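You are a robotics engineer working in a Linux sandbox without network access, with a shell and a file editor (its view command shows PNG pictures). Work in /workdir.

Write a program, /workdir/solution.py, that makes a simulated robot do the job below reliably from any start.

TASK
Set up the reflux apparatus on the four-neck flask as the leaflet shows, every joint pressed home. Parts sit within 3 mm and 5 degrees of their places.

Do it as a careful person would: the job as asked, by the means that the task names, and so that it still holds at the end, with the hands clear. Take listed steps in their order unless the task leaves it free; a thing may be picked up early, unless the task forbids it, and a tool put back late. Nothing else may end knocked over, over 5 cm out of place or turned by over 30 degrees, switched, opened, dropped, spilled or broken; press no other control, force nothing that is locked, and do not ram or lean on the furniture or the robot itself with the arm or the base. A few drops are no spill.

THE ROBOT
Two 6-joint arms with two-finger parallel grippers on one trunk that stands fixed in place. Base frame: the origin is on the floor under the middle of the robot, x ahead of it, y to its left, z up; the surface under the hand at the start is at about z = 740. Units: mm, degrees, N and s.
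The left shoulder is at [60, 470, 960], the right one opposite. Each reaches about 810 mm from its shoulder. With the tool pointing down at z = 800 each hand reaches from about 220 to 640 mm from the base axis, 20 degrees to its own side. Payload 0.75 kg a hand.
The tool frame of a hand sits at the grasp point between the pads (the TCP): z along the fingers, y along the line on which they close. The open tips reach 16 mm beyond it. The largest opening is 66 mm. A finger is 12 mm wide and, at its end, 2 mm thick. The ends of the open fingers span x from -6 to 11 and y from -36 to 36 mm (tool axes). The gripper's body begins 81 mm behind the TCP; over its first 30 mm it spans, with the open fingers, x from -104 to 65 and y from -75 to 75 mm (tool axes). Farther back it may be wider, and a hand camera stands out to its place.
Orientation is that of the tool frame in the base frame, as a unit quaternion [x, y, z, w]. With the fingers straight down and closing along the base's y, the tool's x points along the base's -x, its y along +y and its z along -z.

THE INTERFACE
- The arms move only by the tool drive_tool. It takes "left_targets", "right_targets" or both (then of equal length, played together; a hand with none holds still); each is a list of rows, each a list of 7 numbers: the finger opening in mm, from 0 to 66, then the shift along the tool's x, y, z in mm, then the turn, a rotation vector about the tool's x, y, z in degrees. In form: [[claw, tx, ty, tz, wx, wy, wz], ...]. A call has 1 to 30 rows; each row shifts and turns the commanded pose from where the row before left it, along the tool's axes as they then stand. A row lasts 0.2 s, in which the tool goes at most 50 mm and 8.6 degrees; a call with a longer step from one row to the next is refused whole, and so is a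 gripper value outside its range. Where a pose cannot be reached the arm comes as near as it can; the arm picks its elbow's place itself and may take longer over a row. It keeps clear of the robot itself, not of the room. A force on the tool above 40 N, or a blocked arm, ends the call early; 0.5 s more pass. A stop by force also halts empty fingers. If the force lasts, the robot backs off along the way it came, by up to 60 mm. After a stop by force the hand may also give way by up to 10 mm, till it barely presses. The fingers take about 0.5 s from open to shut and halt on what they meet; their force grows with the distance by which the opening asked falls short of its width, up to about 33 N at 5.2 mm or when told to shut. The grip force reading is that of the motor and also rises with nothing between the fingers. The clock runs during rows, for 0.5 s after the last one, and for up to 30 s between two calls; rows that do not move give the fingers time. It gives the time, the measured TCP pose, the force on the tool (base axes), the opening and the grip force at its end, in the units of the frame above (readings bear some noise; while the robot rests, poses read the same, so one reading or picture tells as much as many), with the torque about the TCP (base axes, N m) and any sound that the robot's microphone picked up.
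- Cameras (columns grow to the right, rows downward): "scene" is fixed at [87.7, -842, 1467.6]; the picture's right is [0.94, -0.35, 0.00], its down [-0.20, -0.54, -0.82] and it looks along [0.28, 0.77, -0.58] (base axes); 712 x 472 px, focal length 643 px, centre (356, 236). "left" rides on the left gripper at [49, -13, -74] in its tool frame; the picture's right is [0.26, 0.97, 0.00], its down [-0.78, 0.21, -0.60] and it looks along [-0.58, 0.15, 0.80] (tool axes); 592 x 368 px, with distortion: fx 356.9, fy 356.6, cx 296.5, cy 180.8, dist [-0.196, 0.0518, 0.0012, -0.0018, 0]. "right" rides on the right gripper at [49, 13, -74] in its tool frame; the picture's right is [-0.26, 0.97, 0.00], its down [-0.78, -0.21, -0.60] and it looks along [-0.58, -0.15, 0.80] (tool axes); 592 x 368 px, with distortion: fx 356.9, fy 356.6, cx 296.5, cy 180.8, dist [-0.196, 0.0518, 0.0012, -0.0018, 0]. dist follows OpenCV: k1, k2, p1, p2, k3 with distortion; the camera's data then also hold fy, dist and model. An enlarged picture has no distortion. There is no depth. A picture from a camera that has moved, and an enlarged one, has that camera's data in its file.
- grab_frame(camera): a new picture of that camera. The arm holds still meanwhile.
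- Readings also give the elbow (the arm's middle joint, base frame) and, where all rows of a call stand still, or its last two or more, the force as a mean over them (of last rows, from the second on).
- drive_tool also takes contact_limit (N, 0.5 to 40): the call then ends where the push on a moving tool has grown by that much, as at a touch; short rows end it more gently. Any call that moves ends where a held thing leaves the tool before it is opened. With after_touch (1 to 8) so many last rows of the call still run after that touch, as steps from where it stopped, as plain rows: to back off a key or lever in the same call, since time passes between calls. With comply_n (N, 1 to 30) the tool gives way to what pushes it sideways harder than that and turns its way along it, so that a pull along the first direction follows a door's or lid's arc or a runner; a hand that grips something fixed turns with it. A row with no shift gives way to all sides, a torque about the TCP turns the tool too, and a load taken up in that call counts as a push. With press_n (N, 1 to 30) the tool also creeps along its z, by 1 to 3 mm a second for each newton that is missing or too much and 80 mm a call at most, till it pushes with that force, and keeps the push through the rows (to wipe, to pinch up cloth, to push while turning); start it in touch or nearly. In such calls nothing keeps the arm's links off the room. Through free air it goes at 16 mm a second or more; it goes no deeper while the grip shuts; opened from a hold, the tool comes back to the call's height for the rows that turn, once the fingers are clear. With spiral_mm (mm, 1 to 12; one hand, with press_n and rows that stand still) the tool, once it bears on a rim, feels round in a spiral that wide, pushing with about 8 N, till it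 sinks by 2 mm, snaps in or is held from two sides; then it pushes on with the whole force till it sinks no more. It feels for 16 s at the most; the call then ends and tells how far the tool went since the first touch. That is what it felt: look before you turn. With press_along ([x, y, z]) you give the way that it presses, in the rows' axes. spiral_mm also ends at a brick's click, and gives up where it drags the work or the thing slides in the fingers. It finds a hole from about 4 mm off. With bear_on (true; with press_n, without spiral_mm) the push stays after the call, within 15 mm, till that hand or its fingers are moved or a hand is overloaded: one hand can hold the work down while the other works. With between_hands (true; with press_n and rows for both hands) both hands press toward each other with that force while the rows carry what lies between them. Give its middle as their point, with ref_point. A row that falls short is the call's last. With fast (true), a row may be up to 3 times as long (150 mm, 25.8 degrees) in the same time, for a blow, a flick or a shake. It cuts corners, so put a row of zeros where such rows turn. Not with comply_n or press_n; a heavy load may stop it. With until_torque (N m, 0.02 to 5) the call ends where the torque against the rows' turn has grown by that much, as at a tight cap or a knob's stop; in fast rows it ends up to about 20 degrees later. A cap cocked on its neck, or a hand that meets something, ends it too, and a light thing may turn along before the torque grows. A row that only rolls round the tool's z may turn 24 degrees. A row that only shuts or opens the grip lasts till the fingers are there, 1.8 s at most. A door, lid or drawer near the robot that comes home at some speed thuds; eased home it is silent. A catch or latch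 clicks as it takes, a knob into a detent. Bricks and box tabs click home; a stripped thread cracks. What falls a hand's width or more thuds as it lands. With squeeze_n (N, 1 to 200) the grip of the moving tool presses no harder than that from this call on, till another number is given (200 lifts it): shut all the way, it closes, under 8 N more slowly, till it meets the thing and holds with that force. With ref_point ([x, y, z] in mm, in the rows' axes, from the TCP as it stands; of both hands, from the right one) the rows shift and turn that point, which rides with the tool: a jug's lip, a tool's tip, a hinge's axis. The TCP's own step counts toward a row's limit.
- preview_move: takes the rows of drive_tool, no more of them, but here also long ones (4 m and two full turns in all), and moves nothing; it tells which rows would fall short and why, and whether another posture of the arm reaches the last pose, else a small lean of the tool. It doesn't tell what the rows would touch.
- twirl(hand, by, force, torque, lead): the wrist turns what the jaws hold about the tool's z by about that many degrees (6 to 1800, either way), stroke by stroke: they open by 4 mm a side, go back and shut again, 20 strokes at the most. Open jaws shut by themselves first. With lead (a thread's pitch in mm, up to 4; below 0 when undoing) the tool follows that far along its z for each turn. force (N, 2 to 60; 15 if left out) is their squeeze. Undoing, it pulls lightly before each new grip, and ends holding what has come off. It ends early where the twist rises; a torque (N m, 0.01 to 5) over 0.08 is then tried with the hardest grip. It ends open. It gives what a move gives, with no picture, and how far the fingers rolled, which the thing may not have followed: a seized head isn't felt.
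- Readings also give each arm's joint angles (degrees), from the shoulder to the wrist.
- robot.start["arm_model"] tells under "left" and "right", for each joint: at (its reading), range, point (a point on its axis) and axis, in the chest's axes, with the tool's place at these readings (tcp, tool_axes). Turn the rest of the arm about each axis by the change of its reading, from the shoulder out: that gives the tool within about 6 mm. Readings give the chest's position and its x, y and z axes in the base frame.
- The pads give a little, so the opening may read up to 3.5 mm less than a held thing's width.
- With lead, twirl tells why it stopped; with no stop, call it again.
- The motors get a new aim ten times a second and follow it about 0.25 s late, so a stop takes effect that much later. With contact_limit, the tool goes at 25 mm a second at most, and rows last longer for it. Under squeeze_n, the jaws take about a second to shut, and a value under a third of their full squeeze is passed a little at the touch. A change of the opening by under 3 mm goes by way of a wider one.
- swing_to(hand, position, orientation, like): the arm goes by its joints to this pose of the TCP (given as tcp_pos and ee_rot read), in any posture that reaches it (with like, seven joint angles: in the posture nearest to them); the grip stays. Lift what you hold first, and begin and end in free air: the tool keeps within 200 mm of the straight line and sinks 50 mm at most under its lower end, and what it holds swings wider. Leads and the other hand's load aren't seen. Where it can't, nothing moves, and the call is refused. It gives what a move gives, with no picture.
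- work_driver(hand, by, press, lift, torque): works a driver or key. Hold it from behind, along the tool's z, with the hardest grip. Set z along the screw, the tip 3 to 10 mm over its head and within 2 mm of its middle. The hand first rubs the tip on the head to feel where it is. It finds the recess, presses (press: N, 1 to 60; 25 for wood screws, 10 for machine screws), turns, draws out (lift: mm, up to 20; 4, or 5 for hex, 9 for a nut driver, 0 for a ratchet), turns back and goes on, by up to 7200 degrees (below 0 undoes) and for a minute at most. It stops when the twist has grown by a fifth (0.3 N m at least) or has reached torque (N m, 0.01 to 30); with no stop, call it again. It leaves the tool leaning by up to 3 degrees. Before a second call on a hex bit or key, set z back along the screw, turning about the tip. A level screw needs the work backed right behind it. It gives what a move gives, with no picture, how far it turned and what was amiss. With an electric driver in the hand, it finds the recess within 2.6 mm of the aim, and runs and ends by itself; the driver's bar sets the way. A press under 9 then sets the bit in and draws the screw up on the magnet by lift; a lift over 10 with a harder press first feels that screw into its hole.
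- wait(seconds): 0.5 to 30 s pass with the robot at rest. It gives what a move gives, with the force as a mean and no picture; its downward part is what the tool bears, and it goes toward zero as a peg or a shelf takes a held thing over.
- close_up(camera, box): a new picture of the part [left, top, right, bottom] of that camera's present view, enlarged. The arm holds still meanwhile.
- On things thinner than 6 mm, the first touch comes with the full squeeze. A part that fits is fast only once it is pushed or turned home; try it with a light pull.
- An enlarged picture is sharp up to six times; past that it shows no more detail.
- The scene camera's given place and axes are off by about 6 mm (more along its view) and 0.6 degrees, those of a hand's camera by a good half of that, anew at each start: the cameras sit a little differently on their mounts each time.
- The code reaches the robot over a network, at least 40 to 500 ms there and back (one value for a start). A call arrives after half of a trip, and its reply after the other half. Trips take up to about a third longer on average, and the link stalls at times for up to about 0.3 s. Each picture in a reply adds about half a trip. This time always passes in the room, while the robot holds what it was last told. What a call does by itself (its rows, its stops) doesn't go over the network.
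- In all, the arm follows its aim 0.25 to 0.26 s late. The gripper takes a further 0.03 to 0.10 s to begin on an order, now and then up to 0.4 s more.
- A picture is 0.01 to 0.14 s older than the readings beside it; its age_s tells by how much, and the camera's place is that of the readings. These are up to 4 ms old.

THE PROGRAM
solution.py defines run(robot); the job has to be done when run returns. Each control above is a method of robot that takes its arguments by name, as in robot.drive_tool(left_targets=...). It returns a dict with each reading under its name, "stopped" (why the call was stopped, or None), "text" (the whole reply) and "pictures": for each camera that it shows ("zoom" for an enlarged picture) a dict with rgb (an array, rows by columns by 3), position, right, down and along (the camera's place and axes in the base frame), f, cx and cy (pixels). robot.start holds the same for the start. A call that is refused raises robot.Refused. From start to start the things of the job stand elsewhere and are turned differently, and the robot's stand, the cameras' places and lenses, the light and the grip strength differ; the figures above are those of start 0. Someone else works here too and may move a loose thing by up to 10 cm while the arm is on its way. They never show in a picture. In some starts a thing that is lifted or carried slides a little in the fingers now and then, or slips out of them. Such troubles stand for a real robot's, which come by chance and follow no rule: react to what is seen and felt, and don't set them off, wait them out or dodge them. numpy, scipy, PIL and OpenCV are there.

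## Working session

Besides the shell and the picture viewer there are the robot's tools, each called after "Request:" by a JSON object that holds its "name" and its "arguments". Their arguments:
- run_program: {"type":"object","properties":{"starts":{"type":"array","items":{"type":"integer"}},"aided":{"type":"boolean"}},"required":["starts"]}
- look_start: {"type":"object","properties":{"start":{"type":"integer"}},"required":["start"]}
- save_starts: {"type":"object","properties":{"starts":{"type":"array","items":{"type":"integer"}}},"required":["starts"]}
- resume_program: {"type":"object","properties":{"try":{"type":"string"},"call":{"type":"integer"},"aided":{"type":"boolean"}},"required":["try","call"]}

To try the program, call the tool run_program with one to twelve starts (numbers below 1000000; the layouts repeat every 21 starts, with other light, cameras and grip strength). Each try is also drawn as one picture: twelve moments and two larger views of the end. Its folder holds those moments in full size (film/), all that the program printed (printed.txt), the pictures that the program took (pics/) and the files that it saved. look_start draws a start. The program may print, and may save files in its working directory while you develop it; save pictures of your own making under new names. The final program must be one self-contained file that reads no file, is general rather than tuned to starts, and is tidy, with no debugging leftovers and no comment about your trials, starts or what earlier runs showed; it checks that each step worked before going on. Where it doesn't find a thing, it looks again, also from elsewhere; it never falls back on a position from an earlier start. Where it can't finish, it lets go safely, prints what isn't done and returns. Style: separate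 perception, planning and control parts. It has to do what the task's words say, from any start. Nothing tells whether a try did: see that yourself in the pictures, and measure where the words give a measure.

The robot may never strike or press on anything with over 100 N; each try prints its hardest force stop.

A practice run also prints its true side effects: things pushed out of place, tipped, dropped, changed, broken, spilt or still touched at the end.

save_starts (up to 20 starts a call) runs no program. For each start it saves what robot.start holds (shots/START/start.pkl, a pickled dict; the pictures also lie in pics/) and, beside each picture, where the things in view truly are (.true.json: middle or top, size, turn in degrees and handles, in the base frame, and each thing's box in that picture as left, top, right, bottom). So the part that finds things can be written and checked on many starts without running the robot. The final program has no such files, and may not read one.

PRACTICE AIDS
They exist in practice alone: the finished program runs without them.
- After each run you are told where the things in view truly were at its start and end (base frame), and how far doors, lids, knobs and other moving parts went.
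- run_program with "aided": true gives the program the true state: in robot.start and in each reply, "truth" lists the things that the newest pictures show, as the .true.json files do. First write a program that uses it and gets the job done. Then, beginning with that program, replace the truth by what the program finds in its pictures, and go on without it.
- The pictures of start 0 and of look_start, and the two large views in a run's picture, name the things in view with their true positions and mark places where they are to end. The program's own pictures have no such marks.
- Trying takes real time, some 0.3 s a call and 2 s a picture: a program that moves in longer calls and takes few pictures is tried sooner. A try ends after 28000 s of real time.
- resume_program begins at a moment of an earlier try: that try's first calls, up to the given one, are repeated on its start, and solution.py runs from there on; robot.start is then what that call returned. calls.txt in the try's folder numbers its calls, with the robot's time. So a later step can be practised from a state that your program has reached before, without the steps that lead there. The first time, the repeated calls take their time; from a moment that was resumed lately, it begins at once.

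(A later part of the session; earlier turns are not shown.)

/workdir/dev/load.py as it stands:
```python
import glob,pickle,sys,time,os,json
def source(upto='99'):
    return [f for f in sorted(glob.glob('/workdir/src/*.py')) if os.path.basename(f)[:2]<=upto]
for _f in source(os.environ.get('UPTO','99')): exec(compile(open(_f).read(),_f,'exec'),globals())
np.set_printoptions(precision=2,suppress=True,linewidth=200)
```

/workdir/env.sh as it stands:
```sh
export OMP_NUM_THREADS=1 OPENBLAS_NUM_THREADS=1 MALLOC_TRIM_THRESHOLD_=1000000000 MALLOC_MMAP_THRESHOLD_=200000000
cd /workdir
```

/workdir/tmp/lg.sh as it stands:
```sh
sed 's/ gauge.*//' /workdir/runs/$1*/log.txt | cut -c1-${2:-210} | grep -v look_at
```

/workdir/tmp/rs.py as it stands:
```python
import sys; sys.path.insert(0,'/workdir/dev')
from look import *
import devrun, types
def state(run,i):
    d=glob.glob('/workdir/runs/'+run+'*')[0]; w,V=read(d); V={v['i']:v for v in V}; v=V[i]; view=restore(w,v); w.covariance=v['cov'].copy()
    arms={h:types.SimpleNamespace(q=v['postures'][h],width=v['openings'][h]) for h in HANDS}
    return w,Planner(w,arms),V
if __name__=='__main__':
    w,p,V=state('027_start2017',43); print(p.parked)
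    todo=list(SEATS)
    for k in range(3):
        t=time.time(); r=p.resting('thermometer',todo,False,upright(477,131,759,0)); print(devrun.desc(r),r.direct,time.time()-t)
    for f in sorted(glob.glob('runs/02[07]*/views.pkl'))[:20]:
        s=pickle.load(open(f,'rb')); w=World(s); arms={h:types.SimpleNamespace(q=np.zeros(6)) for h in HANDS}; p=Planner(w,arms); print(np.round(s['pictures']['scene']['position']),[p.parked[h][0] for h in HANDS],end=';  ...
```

Request:
{"name": "run_program", "arguments": {"starts": [2081,2101,2102,2104,2107,2110,2114,2115,2116,2118], "aided": true}}

```text
start 2081: the program ran to its end; ended at 1043 s after 534 calls; force stops 0; side effects: none; picture: runs/035_start2081/film.png
truly, at the start (base frame, mm): red septum middle [370.0, -130.0, 761.0], turned 121.0 degrees; thermometer adapter middle [563.0, -371.0, 751.0], turned -168.0 degrees; dropping funnel middle [431.0, -189.0, 830.0], turned -78.0 degrees; bulb condenser middle [616.0, 137.0, 834.0], turned 127.0 degrees; yellow thermometer middle [476.0, 132.0, 861.0], turned -65.0 degrees; drying tube middle [294.0, -335.0, 783.0], turned -18.0 degrees; filter base middle [460.0, 580.0, 817.0], turned -90.0 degrees; pressure plate middle [350.0, 690.0, 751.0], turned -90.0 degrees; clamp knob middle [350.0, 480.0, 754.0], turned -90.0 degrees; filter hood middle [500.0, 440.0, 784.0], turned -90.0 degrees; leaflet middle [689.0, 580.0, 873.0], turned -90.0 degrees; scrap tray middle [365.0, 345.0, 754.0], turned -90.0 degrees; clogged cartridge middle [520.0, 330.0, 770.0], turned -90.0 degrees; glassware holder middle [440.0, -312.0, 759.0], turned -77.0 degrees
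truly, at the end (base frame, mm): red septum middle [403.0, -100.0, 880.0], turned 134.0 degrees; thermometer adapter middle [450.0, -150.0, 887.0], turned 62.0 degrees; dropping funnel middle [447.0, -21.0, 942.0], turned -92.0 degrees; bulb condenser middle [460.0, -100.0, 961.0], turned -92.0 degrees; yellow thermometer middle [450.0, -148.0, 882.0], turned -117.0 degrees; green stopper middle [450.0, 18.0, 1019.0], turned 76.0 degrees; drying tube middle [450.0, -100.0, 1072.0], turned -129.0 degrees; clamp knob middle [350.0, 480.0, 754.0], turned -90.0 degrees; filter base middle [460.0, 580.0, 817.0], turned -90.0 degrees; liner lid middle [375.0, -740.0, 747.0], turned -90.0 degrees; glassware holder middle [440.0, -312.0, 759.0], turned -77.0 degrees; white liner middle [465.0, -740.0, 785.0], turned -90.0 degrees; filter hood middle [500.0, 440.0, 784.0], turned -90.0 degrees
Going over it again: the adapter caught on its way in.
Going over it again: the adapter caught on its way in.
Going over it again: the adapter caught on its way in.
The adapter is home.
The septum is home.
The condenser is home.
The funnel is home.
The drying tube is home.
The stopper is home.
The thermometer is home.
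The apparatus is set up.

start 2101: the program ran to its end; ended at 1087 s after 579 calls; force stops 0; side effects: none; picture: runs/035_start2101/film.png
truly, at the start (base frame, mm): red septum middle [292.0, -115.0, 761.0], turned 5.0 degrees; thermometer adapter middle [272.0, -14.0, 769.0], turned -37.0 degrees; dropping funnel middle [440.0, 72.0, 830.0], turned -136.0 degrees; bulb condenser middle [394.0, 177.0, 834.0], turned 174.0 degrees; yellow thermometer middle [477.0, 128.0, 861.0], turned -82.0 degrees; green stopper middle [489.0, -15.0, 774.0], turned 7.0 degrees; drying tube middle [433.0, -296.0, 783.0], turned 10.0 degrees; glassware holder middle [377.0, -237.0, 759.0], turned -94.0 degrees; leaflet middle [626.0, -170.0, 873.0], turned -91.0 degrees; glassware holder middle [477.0, 128.0, 782.0], turned -82.0 degrees
truly, at the end (base frame, mm): red septum middle [353.0, -50.0, 880.0], turned 105.0 degrees; thermometer adapter middle [400.0, -100.0, 887.0], turned -79.0 degrees; dropping funnel middle [397.0, 28.0, 942.0], turned -89.0 degrees; bulb condenser middle [410.0, -50.0, 961.0], turned -90.0 degrees; yellow thermometer middle [400.0, -98.0, 882.0], turned -100.0 degrees; green stopper middle [400.0, 68.0, 1019.0], turned -16.0 degrees; drying tube middle [400.0, -50.0, 1072.0], turned -2.0 degrees; scrap tray middle [315.0, 395.0, 754.0], turned -90.0 degrees; white liner middle [415.0, -690.0, 785.0], turned -90.0 degrees; clogged cartridge middle [470.0, 380.0, 770.0], turned -90.0 degrees; liner lid middle [325.0, -690.0, 747.0], turned -90.0 degrees; red gasket middle [300.0, -810.0, 769.0], turned -90.0 degrees; leaflet middle [639.0, 630.0, 873.0], turned -90.0 degrees; glassware holder middle [377.0,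 -237.0, 759.0], turned -94.0 degrees; reactor head middle [410.0, -810.0, 781.0], turned -90.0 degrees; parts board middle [365.0, -810.0, 755.0], turned -90.0 degrees
The adapter is home.
Going over it again: the septum did not snap home.
Going over it again: the septum did not snap home.
Going over it again: the septum did not snap home.
The septum is home.
The condenser is home.
The funnel is home.
The drying tube is home.
The stopper is home.
Going over it again: the fingers closed to 0 mm, not on the thermometer.
Going over it again: things near the thermometer may have moved.
The thermometer is home.
The apparatus is set up.

start 2102: the program ran to its end; ended at 755 s after 406 calls; force stops 0; side effects: none; picture: runs/035_start2102/film.png
truly, at the start (base frame, mm): red septum middle [370.0, -130.0, 761.0], turned 121.0 degrees; thermometer adapter middle [563.0, -371.0, 751.0], turned -168.0 degrees; dropping funnel middle [431.0, -189.0, 830.0], turned -78.0 degrees; bulb condenser middle [616.0, 137.0, 834.0], turned 127.0 degrees; yellow thermometer middle [476.0, 132.0, 861.0], turned -65.0 degrees; green stopper middle [504.0, -181.0, 762.0], turned 63.0 degrees; drying tube middle [294.0, -335.0, 783.0], turned -18.0 degrees; filter base middle [460.0, 580.0, 817.0], turned -90.0 degrees; pressure plate middle [350.0, 690.0, 751.0], turned -90.0 degrees; clamp knob middle [350.0, 480.0, 754.0], turned -90.0 degrees; filter hood middle [500.0, 440.0, 784.0], turned -90.0 degrees; leaflet middle [689.0, 580.0, 873.0], turned -90.0 degrees; scrap tray middle [365.0, 345.0, 754.0], turned -90.0 degrees; glassware holder middle [440.0, -312.0, 759.0], turned -77.0 degrees; clogged cartridge middle [520.0, 330.0, 770.0], turned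 -90.0 degrees
truly, at the end (base frame, mm): red septum middle [403.0, -100.0, 880.0], turned 156.0 degrees; thermometer adapter middle [450.0, -150.0, 887.0], turned 161.0 degrees; dropping funnel middle [447.0, -22.0, 942.0], turned -92.0 degrees; bulb condenser middle [460.0, -100.0, 961.0], turned -89.0 degrees; yellow thermometer middle [450.0, -148.0, 882.0], turned -93.0 degrees; green stopper middle [450.0, 18.0, 1019.0], turned 71.0 degrees; drying tube middle [450.0, -100.0, 1072.0], turned -136.0 degrees; clamp knob middle [350.0, 480.0, 754.0], turned -90.0 degrees; filter base middle [460.0, 580.0, 817.0], turned -90.0 degrees; filter hood middle [500.0, 440.0, 784.0], turned -90.0 degrees; pressure plate middle [350.0, 690.0, 751.0], turned -90.0 degrees; scrap tray middle [365.0, 345.0, 754.0], turned -90.0 degrees; clogged cartridge middle [520.0, 330.0, 770.0], turned -90.0 degrees
Going over it again: things near the adapter may have moved.
The adapter is home.
The septum is home.
The condenser is home.
The funnel is home.
The drying tube is home.
The stopper is home.
Going over it again: the thermometer caught on its way in.
The thermometer is home.
The apparatus is set up.

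start 2104: the program ran to its end; ended at 744 s after 402 calls; force stops 0; side effects: none; picture: runs/035_start2104/film.png
truly, at the start (base frame, mm): red septum middle [407.0, -75.0, 761.0], turned 94.0 degrees; thermometer adapter middle [349.0, -247.0, 769.0], turned -124.0 degrees; dropping funnel middle [532.0, 364.0, 757.0], turned -100.0 degrees; bulb condenser middle [337.0, 73.0, 834.0], turned 124.0 degrees; yellow thermometer middle [467.0, 298.0, 861.0], turned -91.0 degrees; green stopper middle [549.0, -227.0, 762.0], turned 131.0 degrees; drying tube middle [328.0, -2.0, 783.0], turned 100.0 degrees; glassware holder middle [467.0, 298.0, 782.0], turned -92.0 degrees; glassware holder middle [388.0, -185.0, 759.0], turned -85.0 degrees; scrap tray middle [365.0, 495.0, 754.0], turned -90.0 degrees; clogged cartridge middle [520.0, 480.0, 770.0], turned -90.0 degrees
truly, at the end (base frame, mm): red septum middle [403.0, 50.0, 880.0], turned 104.0 degrees; thermometer adapter middle [450.0, 0.0, 887.0], turned -126.0 degrees; dropping funnel middle [447.0, 128.0, 942.0], turned -88.0 degrees; bulb condenser middle [460.0, 50.0, 961.0], turned -89.0 degrees; yellow thermometer middle [450.0, 2.0, 882.0], turned -123.0 degrees; green stopper middle [450.0, 168.0, 1019.0], turned -171.0 degrees; drying tube middle [450.0, 50.0, 1072.0], turned 100.0 degrees; scrap tray middle [365.0, 495.0, 754.0], turned -90.0 degrees; clamp knob middle [350.0, 630.0, 754.0], turned -90.0 degrees; filter hood middle [500.0, 590.0, 784.0], turned -90.0 degrees; clogged cartridge middle [520.0, 480.0, 770.0], turned -90.0 degrees; filter base middle [460.0, 730.0, 817.0], turned -90.0 degrees; glassware holder middle [467.0, 298.0, 782.0],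 turned -92.0 degrees; liner lid middle [375.0, -590.0, 747.0], turned -90.0 degrees; parts board middle [415.0, -710.0, 755.0], turned -90.0 degrees; pressure plate middle [350.0, 840.0, 751.0], turned -90.0 degrees
The adapter is home.
The septum is home.
The condenser is home.
The funnel is home.
The drying tube is home.
The stopper is home.
The thermometer is home.
The apparatus is set up.

start 2107: the program ran to its end; ended at 1030 s after 457 calls; force stops 0; side effects: none; picture: runs/035_start2107/film.png
truly, at the start (base frame, mm): red septum middle [303.0, -124.0, 761.0], turned -141.0 degrees; thermometer adapter middle [413.0, -297.0, 769.0], turned 180.0 degrees; dropping funnel middle [613.0, -163.0, 818.0], turned 178.0 degrees; bulb condenser middle [545.0, -121.0, 770.0], turned 140.0 degrees; yellow thermometer middle [435.0, 37.0, 861.0], turned -91.0 degrees; green stopper middle [370.0, -308.0, 762.0], turned -23.0 degrees; drying tube middle [613.0, -69.0, 783.0], turned 36.0 degrees; glassware holder middle [435.0, 37.0, 782.0], turned -91.0 degrees; glassware holder middle [430.0, -400.0, 759.0], turned -90.0 degrees; scrap tray middle [365.0, 245.0, 754.0], turned -90.0 degrees; clogged cartridge middle [520.0, 230.0, 770.0], turned -90.0 degrees; leaflet middle [691.0, -315.0, 873.0], turned -91.0 degrees; filter hood middle [500.0, 340.0, 784.0], turned -90.0 degrees; clamp knob middle [350.0, 380.0, 754.0], turned -90.0 degrees
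truly, at the end (base frame, mm): red septum middle [403.0, -200.0, 880.0], turned -125.0 degrees; thermometer adapter middle [450.0, -250.0, 887.0], turned 154.0 degrees; dropping funnel middle [447.0, -122.0, 942.0], turned -90.0 degrees; bulb condenser middle [460.0, -200.0, 961.0], turned -88.0 degrees; yellow thermometer middle [450.0, -248.0, 882.0], turned -129.0 degrees; green stopper middle [450.0, -82.0, 1019.0], turned -90.0 degrees; drying tube middle [450.0, -200.0, 1072.0], turned -22.0 degrees; pressure plate middle [350.0, 590.0, 751.0], turned -90.0 degrees; clamp knob middle [350.0, 380.0, 754.0], turned -90.0 degrees; filter base middle [460.0, 480.0, 817.0], turned -90.0 degrees; filter hood middle [500.0, 340.0, 784.0], turned -90.0 degrees; scrap tray middle [365.0, 245.0, 754.0], turned -90.0 degrees; leaflet middle [689.0, 480.0, 873.0], turned -90.0 degrees
The adapter is home.
The septum is home.
The condenser is home.
Going over it again: things near the funnel may have moved.
Going over it again: things near the funnel may have moved.
Going over it again: no hand gets at the funnel.
The funnel is home.
The drying tube is home.
The stopper is home.
The thermometer is home.
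The apparatus is set up.

start 2110: the program ran to its end; ended at 809 s after 425 calls; force stops 0; side effects: none; picture: runs/035_start2110/film.png
truly, at the start (base frame, mm): red septum middle [317.0, -368.0, 761.0], turned 67.0 degrees; thermometer adapter middle [409.0, -83.0, 769.0], turned -137.0 degrees; dropping funnel middle [539.0, -256.0, 842.0], turned 81.0 degrees; bulb condenser middle [367.0, -230.0, 834.0], turned -154.0 degrees; yellow thermometer middle [477.0, 15.0, 861.0], turned -90.0 degrees; green stopper middle [469.0, -314.0, 762.0], turned -16.0 degrees; drying tube middle [547.0, -97.0, 783.0], turned 52.0 degrees; filter base middle [460.0, 480.0, 817.0], turned -90.0 degrees; filter hood middle [500.0, 340.0, 784.0], turned -90.0 degrees; glassware holder middle [397.0, -422.0, 759.0], turned -89.0 degrees; pressure plate middle [350.0, 590.0, 751.0], turned -90.0 degrees; leaflet middle [689.0, 480.0, 873.0], turned -90.0 degrees; scrap tray middle [365.0, 245.0, 754.0], turned -90.0 degrees; clogged cartridge middle [520.0, 230.0, 770.0], turned -90.0 degrees; leaflet middle [698.0, -294.0, 873.0], turned -90.0 degrees
truly, at the end (base frame, mm): red septum middle [403.0, -200.0, 880.0], turned 146.0 degrees; thermometer adapter middle [450.0, -250.0, 887.0], turned 175.0 degrees; dropping funnel middle [447.0, -122.0, 942.0], turned -89.0 degrees; bulb condenser middle [461.0, -200.0, 961.0], turned -90.0 degrees; yellow thermometer middle [450.0, -248.0, 882.0], turned -111.0 degrees; green stopper middle [450.0, -82.0, 1019.0], turned -81.0 degrees; drying tube middle [450.0, -200.0, 1072.0], turned 32.0 degrees; glassware holder middle [397.0, -422.0, 759.0], turned -89.0 degrees
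The adapter is home.
The septum is home.
The condenser is home.
The funnel is home.
The drying tube is home.
The stopper is home.
The thermometer is home.
The apparatus is set up.

start 2114: the program ran to its end; ended at 801 s after 383 calls; force stops 0; side effects: none; picture: runs/035_start2114/film.png
truly, at the start (base frame, mm): red septum middle [401.0, -337.0, 761.0], turned -90.0 degrees; thermometer adapter middle [477.0, -145.0, 769.0], turned -61.0 degrees; dropping funnel middle [282.0, 77.0, 830.0], turned 93.0 degrees; bulb condenser middle [405.0, -210.0, 780.0], turned -18.0 degrees; yellow thermometer middle [395.0, 195.0, 861.0], turned -101.0 degrees; green stopper middle [456.0, -218.0, 778.0], turned 124.0 degrees; drying tube middle [234.0, -290.0, 754.0], turned 95.0 degrees; glassware holder middle [395.0, 195.0, 782.0], turned -101.0 degrees; glassware holder middle [399.0, -258.0, 759.0], turned -89.0 degrees
truly, at the end (base frame, mm): red septum middle [353.0, -50.0, 880.0], turned -32.0 degrees; thermometer adapter middle [400.0, -100.0, 887.0], turned -37.0 degrees; dropping funnel middle [397.0, 28.0, 942.0], turned -89.0 degrees; bulb condenser middle [410.0, -50.0, 961.0], turned -91.0 degrees; yellow thermometer middle [400.0, -98.0, 882.0], turned -160.0 degrees; green stopper middle [400.0, 68.0, 1019.0], turned 171.0 degrees; drying tube middle [400.0, -50.0, 1072.0], turned 1.0 degrees; white liner middle [415.0, -690.0, 785.0], turned -90.0 degrees; liner lid middle [325.0, -690.0, 747.0], turned -90.0 degrees; glassware holder middle [399.0, -258.0, 759.0], turned -89.0 degrees; red gasket middle [300.0, -810.0, 769.0], turned -90.0 degrees; reactor head middle [410.0, -810.0, 781.0], turned -90.0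 degrees; parts board middle [365.0, -810.0, 755.0], turned -90.0 degrees
The adapter is home.
The septum is home.
The condenser is home.
The funnel is home.
The drying tube is home.
The stopper is home.
The thermometer is home.
The apparatus is set up.

start 2115: the program ran to its end; ended at 932 s after 469 calls; force stops 0; side effects: none; picture: runs/035_start2115/film.png
truly, at the start (base frame, mm): red septum middle [298.0, -205.0, 761.0], turned -34.0 degrees; thermometer adapter middle [306.0, 55.0, 769.0], turned 53.0 degrees; dropping funnel middle [563.0, 365.0, 830.0], turned -162.0 degrees; bulb condenser middle [316.0, 202.0, 834.0], turned -148.0 degrees; yellow thermometer middle [544.0, 303.0, 861.0], turned -97.0 degrees; green stopper middle [451.0, 5.0, 762.0], turned 144.0 degrees; drying tube middle [459.0, 219.0, 754.0], turned 2.0 degrees; glassware holder middle [405.0, -71.0, 759.0], turned -73.0 degrees; glassware holder middle [544.0, 303.0, 782.0], turned -97.0 degrees; scrap tray middle [365.0, 545.0, 754.0], turned -90.0 degrees
truly, at the end (base frame, mm): red septum middle [403.0, 100.0, 880.0], turned 125.0 degrees; thermometer adapter middle [450.0, 50.0, 887.0], turned 17.0 degrees; dropping funnel middle [447.0, 178.0, 942.0], turned -91.0 degrees; bulb condenser middle [460.0, 100.0, 961.0], turned -88.0 degrees; yellow thermometer middle [450.0, 52.0, 882.0], turned -67.0 degrees; green stopper middle [450.0, 218.0, 1019.0], turned 174.0 degrees; drying tube middle [450.0, 100.0, 1072.0], turned -119.0 degrees; scrap tray middle [365.0, 545.0, 754.0], turned -90.0 degrees; clamp knob middle [350.0, 680.0, 754.0], turned -90.0 degrees; filter hood middle [500.0, 640.0, 784.0], turned -90.0 degrees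; clogged cartridge middle [520.0, 530.0, 770.0], turned -90.0 degrees; filter base middle [460.0, 780.0, 817.0], turned -90.0 degrees; glassware holder middle [544.0, 303.0, 782.0], turned -97.0 degrees
The adapter is home.
The septum is home.
The condenser is home.
The funnel is home.
Going over it again: the views of the drying tube do not agree.
Going over it again: the views of the drying tube do not agree.
Going over it again: the views of the drying tube do not agree.
The drying tube is home.
Going over it again: things near the stopper may have moved.
The stopper is home.
The thermometer is home.
The apparatus is set up.

start 2116: the program ran to its end; ended at 795 s after 362 calls; force stops 0; side effects: none; picture: runs/035_start2116/film.png
truly, at the start (base frame, mm): red septum middle [290.0, -56.0, 761.0], turned 93.0 degrees; thermometer adapter middle [379.0, -373.0, 769.0], turned 12.0 degrees; dropping funnel middle [519.0, -1.0, 830.0], turned 122.0 degrees; bulb condenser middle [306.0, 125.0, 834.0], turned -154.0 degrees; yellow thermometer middle [443.0, 138.0, 861.0], turned -67.0 degrees; green stopper middle [494.0, -164.0, 774.0], turned -160.0 degrees; drying tube middle [342.0, -171.0, 783.0], turned -5.0 degrees; glassware holder middle [430.0, -300.0, 759.0], turned -90.0 degrees; glassware holder middle [443.0, 138.0, 782.0], turned -67.0 degrees; scrap tray middle [365.0, 345.0, 754.0], turned -90.0 degrees; leaflet middle [688.0, -194.0, 873.0], turned -93.0 degrees
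truly, at the end (base frame, mm): red septum middle [403.0, -100.0, 880.0], turned 103.0 degrees; thermometer adapter middle [450.0, -150.0, 887.0], turned 8.0 degrees; dropping funnel middle [447.0, -22.0, 942.0], turned -90.0 degrees; bulb condenser middle [460.0, -100.0, 961.0], turned -88.0 degrees; yellow thermometer middle [450.0, -148.0, 882.0], turned -124.0 degrees; green stopper middle [450.0, 18.0, 1019.0], turned -166.0 degrees; drying tube middle [450.0, -100.0, 1072.0], turned 32.0 degrees; clamp knob middle [350.0, 480.0, 754.0], turned -90.0 degrees; filter base middle [460.0, 580.0, 817.0], turned -90.0 degrees; filter hood middle [500.0, 440.0, 784.0], turned -90.0 degrees; scrap tray middle [365.0, 345.0, 754.0], turned -90.0 degrees; pressure plate middle [350.0, 690.0, 751.0], turned -90.0 degrees; clogged cartridge middle [520.0, 330.0, 770.0], turned -90.0 degrees; leaflet middle [689.0, 580.0, 873.0], turned -90.0 degrees
The adapter is home.
The septum is home.
The condenser is home.
The funnel is home.
The drying tube is home.
The stopper is home.
The thermometer is home.
The apparatus is set up.

start 2118: the program ran to its end; ended at 893 s after 420 calls; force stops 0; side effects: none; picture: runs/035_start2118/film.png
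truly, at the start (base frame, mm): red septum middle [521.0, -248.0, 762.0], turned 50.0 degrees; thermometer adapter middle [343.0, -125.0, 769.0], turned 49.0 degrees; dropping funnel middle [401.0, 271.0, 846.0], turned -74.0 degrees; bulb condenser middle [503.0, -177.0, 775.0], turned -101.0 degrees; yellow thermometer middle [441.0, 225.0, 861.0], turned -109.0 degrees; green stopper middle [376.0, -31.0, 762.0], turned -118.0 degrees; drying tube middle [393.0, 86.0, 783.0], turned -131.0 degrees; glassware holder middle [441.0, 225.0, 782.0], turned -109.0 degrees; glassware holder middle [390.0, -236.0, 759.0], turned -82.0 degrees; scrap tray middle [365.0, 445.0, 754.0], turned -90.0 degrees; clogged cartridge middle [520.0, 430.0, 770.0], turned -90.0 degrees
truly, at the end (base frame, mm): red septum middle [403.0, 0.0, 880.0], turned 90.0 degrees; thermometer adapter middle [450.0, -50.0, 887.0], turned 26.0 degrees; dropping funnel middle [447.0, 78.0, 942.0], turned -89.0 degrees; bulb condenser middle [460.0, 0.0, 961.0], turned -90.0 degrees; yellow thermometer middle [450.0, -48.0, 882.0], turned -164.0 degrees; green stopper middle [450.0, 118.0, 1019.0], turned -8.0 degrees; drying tube middle [450.0, 0.0, 1072.0], turned -156.0 degrees; clamp knob middle [350.0, 580.0, 754.0], turned -90.0 degrees; scrap tray middle [365.0, 445.0, 754.0], turned -90.0 degrees; filter hood middle [500.0, 540.0, 784.0], turned -90.0 degrees; filter base middle [460.0, 680.0, 817.0], turned -90.0 degrees; clogged cartridge middle [520.0, 430.0, 770.0], turned -90.0 degrees; pressure plate middle [350.0, 790.0, 751.0], turned -90.0 degrees; glassware holder middle [441.0, 225.0, 782.0], turned -109.0 degrees
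The adapter is home.
The septum is home.
The condenser is home.
The funnel is home.
The drying tube is home.
Going over it again: the stopper was not where it had been.
The stopper is home.
The thermometer is home.
The apparatus is set up.
```

```bash
. /workdir/env.sh; cd /workdir; tail -1 tmp/d.log; tmp/lg.sh 035_start2081 200 | sed -n 1,60p
```

```text
24000 13057 0.423 held 0.92 seated 0.88 inverted 0.82 recall 0.906 median 1.38 p90 3.50 false/pic 3.90
   0    0   0  survey
  23   48   4   take_stock v8,9,10,11,12,13
  23   48  15    lacks [] sept[0, 0, -1] adap[-6, 1, 11] funn[0, 0, 0] cond[0, 0, 0] ther[0, 1, -1] dryi[0, 0, 0] stop[0, 0, 1]
  23   48  15   find adapter,septum,condenser,funnel,drying tube,stopper,thermometer,holder,rack,leaflet v8,9,10,11,12,13
  31   74  23    sept[0, 0, 0] adap[-1, 0, -1] funn[-1, 0, 0] cond[0, 0, 0] ther[0, 1, -1] dryi[-1, 0, 1] stop[0, 0, 1]
  31   74  23   sept[0, 0, 0] adap[-1, 0, -1] funn[-1, 0, 0] cond[0, 0, 0] ther[0, 1, -1] dryi[-1, 0, 1] stop[0, 0, 1]
  35   80  25   over v19,20,21
  35   80  32   in_the_way None
  35   80  35  pick adapter <r h5 a-90 o30 m8.1 stan [558, -342, 749] q[16, 43, 85, -7, 46, -76]>
  38   98  35     track adapter True v22 2/2/0 50:0.91; adap[-1, 0, 0]
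  40  101  36     track adapter True v23 2/2/0 63:0.91; adap[0, 0, 0]
  44  107  36    close [-10.6   4.4   5. ] [-9.8  4.5  5.3] [-9.4  5.1  5.1]
  44  107  36    width 16.0 of 17.4
  47  109  37    track adapter True v24,25 2/1/0 53:0.86; 0/0/0 0:0.50; adap[0, 0, 0]
  47  109  42  put adapter <r h5 a-90 o43 m7.8 stan [420, -397, 755] q[11, 26, 117, 1, 36, -155]>
  50  120  43     track adapter True v26,27 2/0/0 53:0.88; 2/0/0 68:0.78; adap[-1, 0, 0]
  53  129  45     track adapter True v26,27,28 2/0/0 53:0.87; 2/0/0 68:0.74; 3/0/0 88:0.59; adap[-1, -1, 1]
  55  132  47     track adapter True v26,27,28,29 2/0/0 53:0.87; 2/0/0 68:0.78; 3/0/0 88:0.64; 3/0/0 87:0.61; adap[-1, -2, 1]
  55  132  47    aim sd 0.67 change [-0.2  0.4 -1.1 -0.1 -0.8  0.1]
  69  148  47   descend 38:0.9/1.4 33:0.3/0.7 30:0.0/0.7 28:0.0/0.2 25:-0.2/1.4 23:-0.6/1.2 20:-1.1/2.3 18:-0.7/1.6 13:-0.0/0.9 9:-0.6/0.6 4:0.1/0.8 2:-0.2/1.2 0:-0.1/0.6 -2:1.1/0.4 F [-1.  2.  1.] [-
  79  169  49   over v30,31,32
  79  169  55   in_the_way None
  79  169  56  pick adapter <r h48 a-55 o50 m16.5 stan [420, -397, 754] q[8, 53, 70, 3, 91, -156]>
  84  187  56     track adapter True v33 3/3/0 106:0.84; adap[-2, -1, 0]
  91  196  56    close [-9.6  5.6 52.1] [-9.1  4.6 52. ] [-9.1  4.6 51.9]
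  91  196  56    width 22.8 of 24.0
  94  198  57    track adapter True v34,35 3/2/0 70:0.85; 2/0/0 92:0.69; adap[-1, -1, 0]
  94  198  57  put adapter <r h47 a-54 o50 m7.5 stan [452, -136, 861] q[49, 43, 57, -24, 95, -41]>
  98  207  58     track adapter True v36,37 3/2/0 72:0.85; 1/0/0 29:0.74; adap[0, 0, 0]
 101  216  59     track adapter True v36,37,38 3/2/0 71:0.85; 1/0/0 29:0.77; 3/0/0 68:0.62; adap[0, 0, 0]
 101  216  59    aim sd 0.58 change [ 0.2  0.2  0.3  0.  -0.  -0. ]
 111  228  60   !! the adapter caught on its way in
 111  228  60  descend 38:0.9/1.0 33:0.6/0.5 30:-0.5/0.8 28:-0.1/0.8 25:0.1/1.1 23:1.9/1.1 20:3.9/2.3 18:6.2/2.1 13:10.6/2.2 F [-2.  0.  1.] [ 6.  6. -1.]
 111  228  60  put adapter <r h48 a-54 o50 m4.9 stan [452, -136, 861] q[49, 43, 57, -24, 95, -41]>
 116  237  61     track adapter True v39,40 3/2/0 69:0.85; 1/0/0 28:0.77; adap[0, 0, 0]
 120  253  63     track adapter True v39,40,41 3/2/0 67:0.86; 1/0/0 28:0.79; 2/0/0 72:0.63; adap[0, -1, 0]
 120  253  63    aim sd 0.55 change [-0.  -0.3 -0.5  0.2  0.   0. ]
 129  264  64   !! the adapter caught on its way in
 129  264  64  descend 38:0.1/1.4 33:0.1/0.3 30:-0.5/1.1 27:0.2/0.6 25:1.5/2.4 23:3.5/3.1 20:5.7/2.9 18:7.6/3.0 F [-1.  4.  1.] [ 6.  8. -1.]
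 129  264  64  put adapter <r h47 a-54 o50 m1.6 stan [452, -136, 861] q[49, 43, 57, -24, 94, -41]>
 135  280  65     track adapter True v42,43 3/2/0 68:0.86; 1/0/0 28:0.79; adap[0, -1, 0]
 138  290  66     track adapter True v42,43,44 3/2/0 68:0.86; 1/0/0 28:0.79; 2/0/0 84:0.71; adap[0, 0, 0]
 138  290  66    aim sd 0.54 change [-0.1  0.   0.2  0.2 -0.  -0. ]
 147  301  66   !! the adapter caught on its way in
 147  301  66  descend 38:0.2/0.5 33:0.2/0.4 30:0.7/0.9 28:0.3/0.6 25:1.4/1.1 23:3.5/1.3 20:5.4/1.9 18:7.1/3.4 F [ 1. -1.  2.] [ 5.  6. -0.]
 147  301  74  put adapter <r h47 a-54 o50 m12.1 rack [468, -305, 756] q[3, 49, 80, 43, 86, 49]>
 153  327  75     track adapter True v45,46 3/2/0 65:0.90; 3/3/0 97:0.89; adap[0, 0, 0]
 156  338  77     track adapter True v45,46,47 3/2/0 66:0.89; 3/3/0 97:0.89; 3/0/0 101:0.53; adap[-1, 0, 0]
 156  338  77    aim sd 0.46 change [ 0.6 -0.5  0.3  0.1  0.2 -0. ]
 170  353  77   descend 38:0.4/0.2 33:-0.1/0.7 30:0.4/0.7 28:-0.0/1.0 25:0.2/0.5 23:0.3/0.6 20:-0.5/1.1 18:-0.8/2.1 13:0.2/1.7 9:-0.4/0.6 4:-0.1/0.7 2:-0.1/1.1 0:-0.2/1.1 -2:1.2/0.9 F [-0.  2.  2.] [-
 179  372  80   over v48,49,50
 179  372  88   in_the_way None
 179  372  91  pick adapter <r h44 a-20 o50 m19.1 stan [468, -305, 756] q[22, 43, 76, 0, 81, 10]>
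 183  392  91     track adapter True v51 2/1/0 67:0.90; adap[-1, -1, 0]
 185  395  92     track adapter True v52 2/1/0 43:0.89; adap[-1, -1, 0]
 189  401  92    close [-3.7 -3.7 51.1] [-3.8 -4.  51.3] [-4.5 -3.2 51.2]
 189  401  92    width 22.8 of 24.0
 192  403  93    track adapter True v53,54 3/2/0 46:0.84; 2/2/0 76:0.88; adap[-1, 0, 0]
 192  403  93  put adapter <r h45 a-22 o50 m8.5 stan [451, -136, 861] q[34, 36, 67, 12, 82, -24]>
 195  408  94     track adapter True v55,56 3/2/0 46:0.88; 2/1/0 66:0.76; adap[0, 0, 0]
```

```bash
. /workdir/env.sh; cd /workdir; tmp/lg.sh 035_start2101 220 | grep -B7 -A1 '!!' | head -90
```

```text
 167  369 131    width 24.1 of 25.2
 170  371 132    track septum True v50,51 3/3/0 46:0.78; 2/2/0 42:0.78; sept[0, 0, 0]
 170  371 132  put septum <r h40 a-0 o51 m8.6 stan [366, -50, 861] q[65, 26, 87, -29, 59, -122]>
 173  375 133     track septum True v52,53 3/2/0 45:0.82; 1/1/1 21:0.79; sept[0, 0, 0]
 175  382 134     track septum True v52,53,54 3/2/0 45:0.82; 1/1/1 21:0.79; 2/0/0 54:0.64; sept[0, 0, 0]
 175  382 134    aim sd 0.43 change [-0.3 -0.2 -0.3  0.3 -0.7  0.2]
 194  402 135   descend 38:-0.2/0.8 33:0.3/0.1 30:0.3/1.0 27:-1.4/1.7 25:-0.1/0.2 23:0.1/0.5 20:0.7/0.5 18:0.6/0.7 13:0.9/0.9 9:-0.2/0.7 4:1.3/0.8 2:0.7/0.2 0:2.0/0.4 -2:2.5/0.3 -3:4.0/0.4 -4:5.5/0.5 -6:6.9/0.5 -8:8.3/0.
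 197  406 135   !! the septum did not snap home
 198  409 135   # drive_tool None ["left hand out of reach, approached as far as the arm can: row 9 (row 9: the arm can't take that pose from this posture; short by 12.0 mm and 1.0 degrees)"]
--
 204  422 149   in_the_way None
 204  422 152  press septum <l h40 a0 o51 m17.9 stan [366, -50, 862] q[-70, 46, 52, 26, 73, -5]>
 207  445 152     track septum True v58 2/2/0 54:0.89; sept[0, 0, 0]
 209  448 153     track septum True v59 2/2/0 54:0.87; sept[0, 0, 0]
 212  453 153    close [ 1.5 -2.6 46.5] [ 1.3 -2.1 47.1] [ 1.5 -2.4 46.5]
 212  453 153    width 24.1 of 25.2
 220  461 153   descend 2:-2.0/0.6 0:-0.5/0.6 -2:0.8/0.8 -3:2.3/0.8 -4:3.8/0.9 -6:5.2/1.0 -8:6.7/0.9 -9:8.1/0.9 F [-7. 11. 10.] [-0.  0. -0.]
 223  466 153   !! the septum did not snap home
 227  471 155   over v60,61,62 adap 0.0/0.0 sept 0.1/0.6
 227  471 158  press septum <r h40 a-40 o51 m17.7 stan [366, -50, 861] q[47, 25, 89, 25, 56, 67]>
 231  483 158     track septum True v63 2/2/0 56:0.89; sept[0, 0, 0]
 233  486 159     track septum True v64 2/2/0 54:0.92; sept[0, 0, 0]
 239  494 159    close [ 5.9 -3.4 45.4] [ 6.1 -3.2 44.8] [ 5.7 -3.2 45.1]
 239  494 159    width 24.2 of 25.2
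 247  502 159   descend 2:-0.1/0.2 0:1.4/0.3 -2:2.9/0.3 -3:4.4/0.4 -4:5.9/0.5 -6:7.4/0.6 -8:8.8/0.7 -9:10.2/0.8 F [ 1. -0.  0.] [-14. -17.  13.]
 250  507 159   !! the septum did not snap home
 254  511 161   over v65,66,67 adap 0.0/0.0 sept 1.5/0.3
--
 476  898 211    # drive_tool None ['heard: snap']
 476  898 211   descend 38:0.2/0.5 33:0.2/0.1 30:0.3/1.0 27:-0.1/0.4 25:-0.4/0.4 23:-1.3/1.0 20:0.5/0.4 18:-0.4/0.2 13:-0.0/0.4 9:1.2/1.0 4:-0.4/0.6 2:0.1/0.4 0:0.6/0.1 F [-4.  3.  2.] [-1. -2. -1.]
 485  915 213   over v119,120,121 adap 0.1/0.1 sept 0.1/0.1 cond 0.2/0.1 funn 0.2/0.0 dryi 0.2/0.0 stop 0.0/0.0
 485  915 213  pick thermometer <r h185 a-90 o20 m14.9 stan [333, 226, 745] q[67, 58, 54, 12, 70, -1]>
 489  927 213     track thermometer True v122 2/2/0 99:0.90; ther[-2, -1, 0]
 491  930 214     track thermometer True v123 4/2/1 135:0.91; ther[-2, 0, 0]
 502  943 214    close [ -5.8 -10.  185. ] [ -7.  -13.8 182.9] [ -7.3 -15.1 182.8]
 505  948 214    !! the fingers closed to 0 mm, not on the thermometer
 510  957 217   over v124,125,126 adap 0.1/0.1 sept 0.1/0.1 cond 0.2/0.1 funn 0.2/0.0 dryi 0.3/0.1 stop 0.0/0.0
 510  957 217  pick thermometer <r h191 a90 o20 m13.1 stan [333, 226, 739] q[67, 58, 53, -168, -69, -1]>
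 516  977 218     track thermometer False v127 1/1/1 34:0.27; ther[-7, 4, 0]
 517  977 218     track thermometer True v127,128 1/1/1 33:0.86; 4/2/1 159:0.85; ther[-1, 2, 3]
 517  977 218    !! things near the thermometer may have moved
 519  986 219   # drive_tool None ["right hand out of reach, approached as far as the arm can: row 10 (row 10: the arm can't take that pose from this posture; short by 9.0 mm and 3.0 degrees)"]
```

```bash
. /workdir/env.sh; cd /workdir; tmp/lg.sh 035_start2101 260 | sed -n '/ 254  511/,/ 300 /p' | head -24; echo ...;  tmp/lg.sh 035_start2101 220 | sed -n '/ 517  977/,$p' | head -40; tmp/lg.sh 035_start2101 220 | grep -A8 'put thermo' | head -12; cat tmp/clr.py dev/calls.py
```

```text
 254  511 161   over v65,66,67 adap 0.0/0.0 sept 1.5/0.3
 254  511 164  pick septum <l h38 a-40 o51 m17.7 stan [366, -49, 862] q[-55, 35, 74, -23, 48, -85]>
 258  524 165     track septum True v68 2/2/0 55:0.92; sept[0, 0, 0]
 260  527 166     track septum True v69 2/2/0 55:0.88; sept[0, 0, 0]
 264  534 166    close [ 3.4  5.9 42.9] [ 3.4  5.7 42.9] [ 3.   5.3 43.1]
 264  534 166    width 24.1 of 25.2
 265  536 166   # drive_tool None ['heard: pop']
 267  536 167    track septum True v70,71 3/2/0 28:0.82; 1/1/0 0:0.50; sept[0, 0, 0]
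 267  536 167  put septum <l h38 a-39 o51 m8.2 stan [366, -50, 861] q[-72, 31, 97, -89, -33, -89]>
 271  545 168     track septum True v72,73 3/2/0 28:0.84; 0/0/0 2:0.58; sept[-1, 0, 0]
 274  552 169     track septum True v72,73,74 3/2/0 28:0.79; 0/0/0 2:0.50; 2/1/1 54:0.83; sept[0, 0, 0]
 276  558 171     track septum True v72,73,74,75 3/2/0 28:0.79; 0/0/0 2:0.50; 2/1/1 54:0.78; 3/0/0 64:0.79; sept[0, 0, 0]
 276  558 171    aim sd 0.52 change [-0.4  0.2  0.4 -0.4 -0.1 -0.2]
 290  574 171    # drive_tool None ['heard: snap']
 290  574 171   descend 38:-0.4/0.1 33:0.6/0.2 30:0.4/0.3 28:-0.0/0.6 25:0.8/0.9 23:-0.8/1.2 20:0.4/1.4 18:1.9/1.5 13:4.6/2.2 9:1.2/1.2 4:2.0/1.1 2:2.3/1.2 0:1.2/1.0 -2:1.6/0.2 F [-5. 10.  4.] [-2. -1. -0.]
 300  596 173   over v76,77,78 adap 0.1/0.1 sept 0.0/0.0
...
 517  977 218     track thermometer True v127,128 1/1/1 33:0.86; 4/2/1 159:0.85; ther[-1, 2, 3]
 517  977 218    !! things near the thermometer may have moved
 519  986 219   # drive_tool None ["right hand out of reach, approached as far as the arm can: row 10 (row 10: the arm can't take that pose from this posture; short by 9.0 mm and 3.0 degrees)"]
 523  991 221   over v129,130,131 adap 0.1/0.1 sept 0.1/0.1 cond 0.2/0.1 funn 0.2/0.0 dryi 0.3/0.1 stop 0.1/0.0
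 523  991 221   in_the_way None
 523  991 222  pick thermometer <r h185 a-90 o20 m11.4 stan [349, 218, 747] q[67, 57, 56, 12, 68, 6]>
 528 1005 223     track thermometer True v132 1/1/0 99:0.90; ther[-1, 1, 2]
 530 1008 223     track thermometer True v133 4/2/1 133:0.92; ther[-1, 1, 2]
 537 1017 223    close [ -5.8 -10.  185. ] [ -6.1 -10.4 185.6] [ -6.1 -10.4 185.4]
 537 1017 223    width 5.6 of 7.0
 540 1019 224    track thermometer True v134,135 3/3/0 16:0.81; 3/1/0 129:0.79; ther[-1, 1, 1]
 540 1019 224  put thermometer <r h185 a-90 o33 m8.4 adap [404, -51, 790] q[70, 30, 102, -84, 84, -24]>
 544 1028 226     track thermometer True v136,137 2/2/0 16:0.80; 4/2/0 93:0.90; ther[-1, 0, 1]
 547 1036 227     track thermometer True v136,137,138 2/2/0 16:0.81; 4/2/0 93:0.90; 2/0/0 52:0.82; ther[0, 0, 0]
 549 1040 228     track thermometer True v136,137,138,139 2/2/0 16:0.80; 4/2/0 93:0.90; 2/0/0 52:0.66; 3/1/1 111:0.80; ther[0, 1, 0]
 549 1040 228    aim sd 0.50 change [-0.3  0.   0.3 -0.   0.1  0. ]
 569 1067 229    # drive_tool None ['heard: snap']
 569 1067 229   descend 150:0.2/0.2 145:0.9/0.6 142:-0.3/1.3 140:-0.7/2.1 137:0.3/0.9 135:-0.5/0.4 133:-0.1/0.0 130:0.1/1.2 112:0.4/0.6 94:0.2/0.7 76:0.6/1.7 58:1.0/1.2 40:0.7/1.0 22:0.5/1.6 4:0.6/1.4 2:1.3/1.4 0:1.9/1.7
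 579 1086 231   over v140,141,142 adap 0.2/0.1 sept 0.1/0.1 cond 0.2/0.1 funn 0.2/0.1 dryi 0.3/0.1 stop 0.1/0.0 ther 0.0/0.0
 579 1086 231 end pics 143
  84  214 103  put thermometer <r h163 a-71 o32 m7.7 stan [333, 227, 751] q[67, 48, 75, 15, 39, -6]>
  88  228 104     track thermometer True v31,32 1/1/0 22:0.84; 3/1/0 119:0.67; ther[-2, -1, 0]
  90  235 105     track thermometer True v31,32,33 1/1/0 24:0.85; 3/1/0 121:0.64; 4/1/0 120:0.88; ther[0, 0, 1]
  92  238 107     track thermometer True v31,32,33,34 1/1/0 23:0.85; 3/1/0 119:0.76; 4/1/0 121:0.87; 3/1/0 117:0.84; ther[-1, -1, 1]
  92  238 107    aim sd 0.96 change [ 1.   2.2  1.2 -0.2  0.1  0.3]
 107  255 107   descend 82:-0.2/0.2 77:2.3/0.3 74:1.1/0.5 72:0.5/0.3 69:-0.1/0.6 67:-4.3/2.7 64:-4.4/2.4 62:-4.1/2.4 48:-4.2/2.6 33:-3.2/2.6 18:-4.1/2.7 4:-3.9/2.9 2:-1.0/2.1 0:-2.1/1.8 -2:-1.9/1.6 F [ 2.  1. -2.] [-2. -
 116  272 110   over v35,36,37
 116  272 121   in_the_way None
 116  272 122  pick adapter <r h46 a0 o50 m19.2 stan [275, -15, 740] q[65, 42, 77, 0, 63, -40]>
--
 540 1019 224  put thermometer <r h185 a-90 o33 m8.4 adap [404, -51, 790] q[70, 30, 102, -84, 84, -24]>
 544 1028 226     track thermometer True v136,137 2/2/0 16:0.80; 4/2/0 93:0.90; ther[-1, 0, 1]
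"""run view call hand: nearest balls at a call"""
import sys; sys.path.insert(0,'/workdir/tmp')
from rs import *
run,vi,n,hand=sys.argv[1],int(sys.argv[2]),int(sys.argv[3]),sys.argv[4]
w,p,V=state(run,vi); f=open(glob.glob('runs/'+run+'*')[0]+'/calls.pkl','rb'); C={}
try:
    while 1: c=pickle.load(f); C[c['n']]=c
except EOFError: pass
r=C[n]['r']; K=w.kinematics(hand); q=w.nominal[hand].read(r,hand); T=K.forward(q); B=hand_balls(hand,r[hand+'_grip_width']); print('tool',T.round(2)); P=dict(p.postures); P[hand]=q
out=[]
for name in [*w.anchors,'table']:
    if w.holders.get(name): continue
    S=TABLETOP if name=='table' else SHAPES[name].solids.at(w.frame(name)); d=S.distance(carry(T,B[:,:3]),B[:,3],100)
    out+=[(round(float(d[i]),1),name,B[i].round(1).tolist(),carry(T,B[i,:3]).round().tolist()) for i in np.argsort(d)[:3]]
    _,L,rad=link_balls(K,q); d=S.distance(L,rad,100); out.append((round(float(d.min()),1),name,'link',int(d.argmin())))
for o in sorted(out,key=lambda o:o[0])[:9]: print(o)
print('F',r[hand+'_ft_force'],'M',r[hand+'_moment'],{k:w.frame(k)[:3,3].round(1).tolist() for k in('stand','leaflet')},heading(w.frame('leaflet')[:3,0]))
"""python3 dev/calls.py run first last: joint moves asked and got"""
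import sys; sys.path.insert(0,'/workdir/dev')
from look import *
def calls(d):
    a,b=rec.read(d+'/calls.pkl'); return [a]+b
if __name__=='__main__':
    d=glob.glob('/workdir/runs/'+sys.argv[1]+'*')[0]; w,V=read(d); last=None
    for c in calls(d):
        if c['name']!='drive_tool': continue
        h=[k for k in c['kw'] if 'targets' in k][0][:-8]; K=w.nominal[h]; q=K.read(c['r'],h); W=c['want']
        if int(sys.argv[2])<=c['n']<=int(sys.argv[3]):
            if W: print(c['n'],h[0],'ask',W['path'][-1]-W['q0'],'miss',q-W['path'][-1],'side',W['side'].astype(int),'mm',gap(K.forward(W['path'][-1]),K.forward(q))[:3].round(1),'F',np.round(c['r'][h+'_ft_force']))
            else: print(c['n'],h[0],'grip',c['kw'][h+'_targets'][0][0],c['r'][h+'_grip_width'],'moved',q-last,'F',np.round(c['r'][h+'_ft_force']))
        last=q
```

```bash
. /workdir/env.sh; cd /workdir; python3 dev/look.py 035_start2081 38 41 44 43
```

```text
(no output)
```

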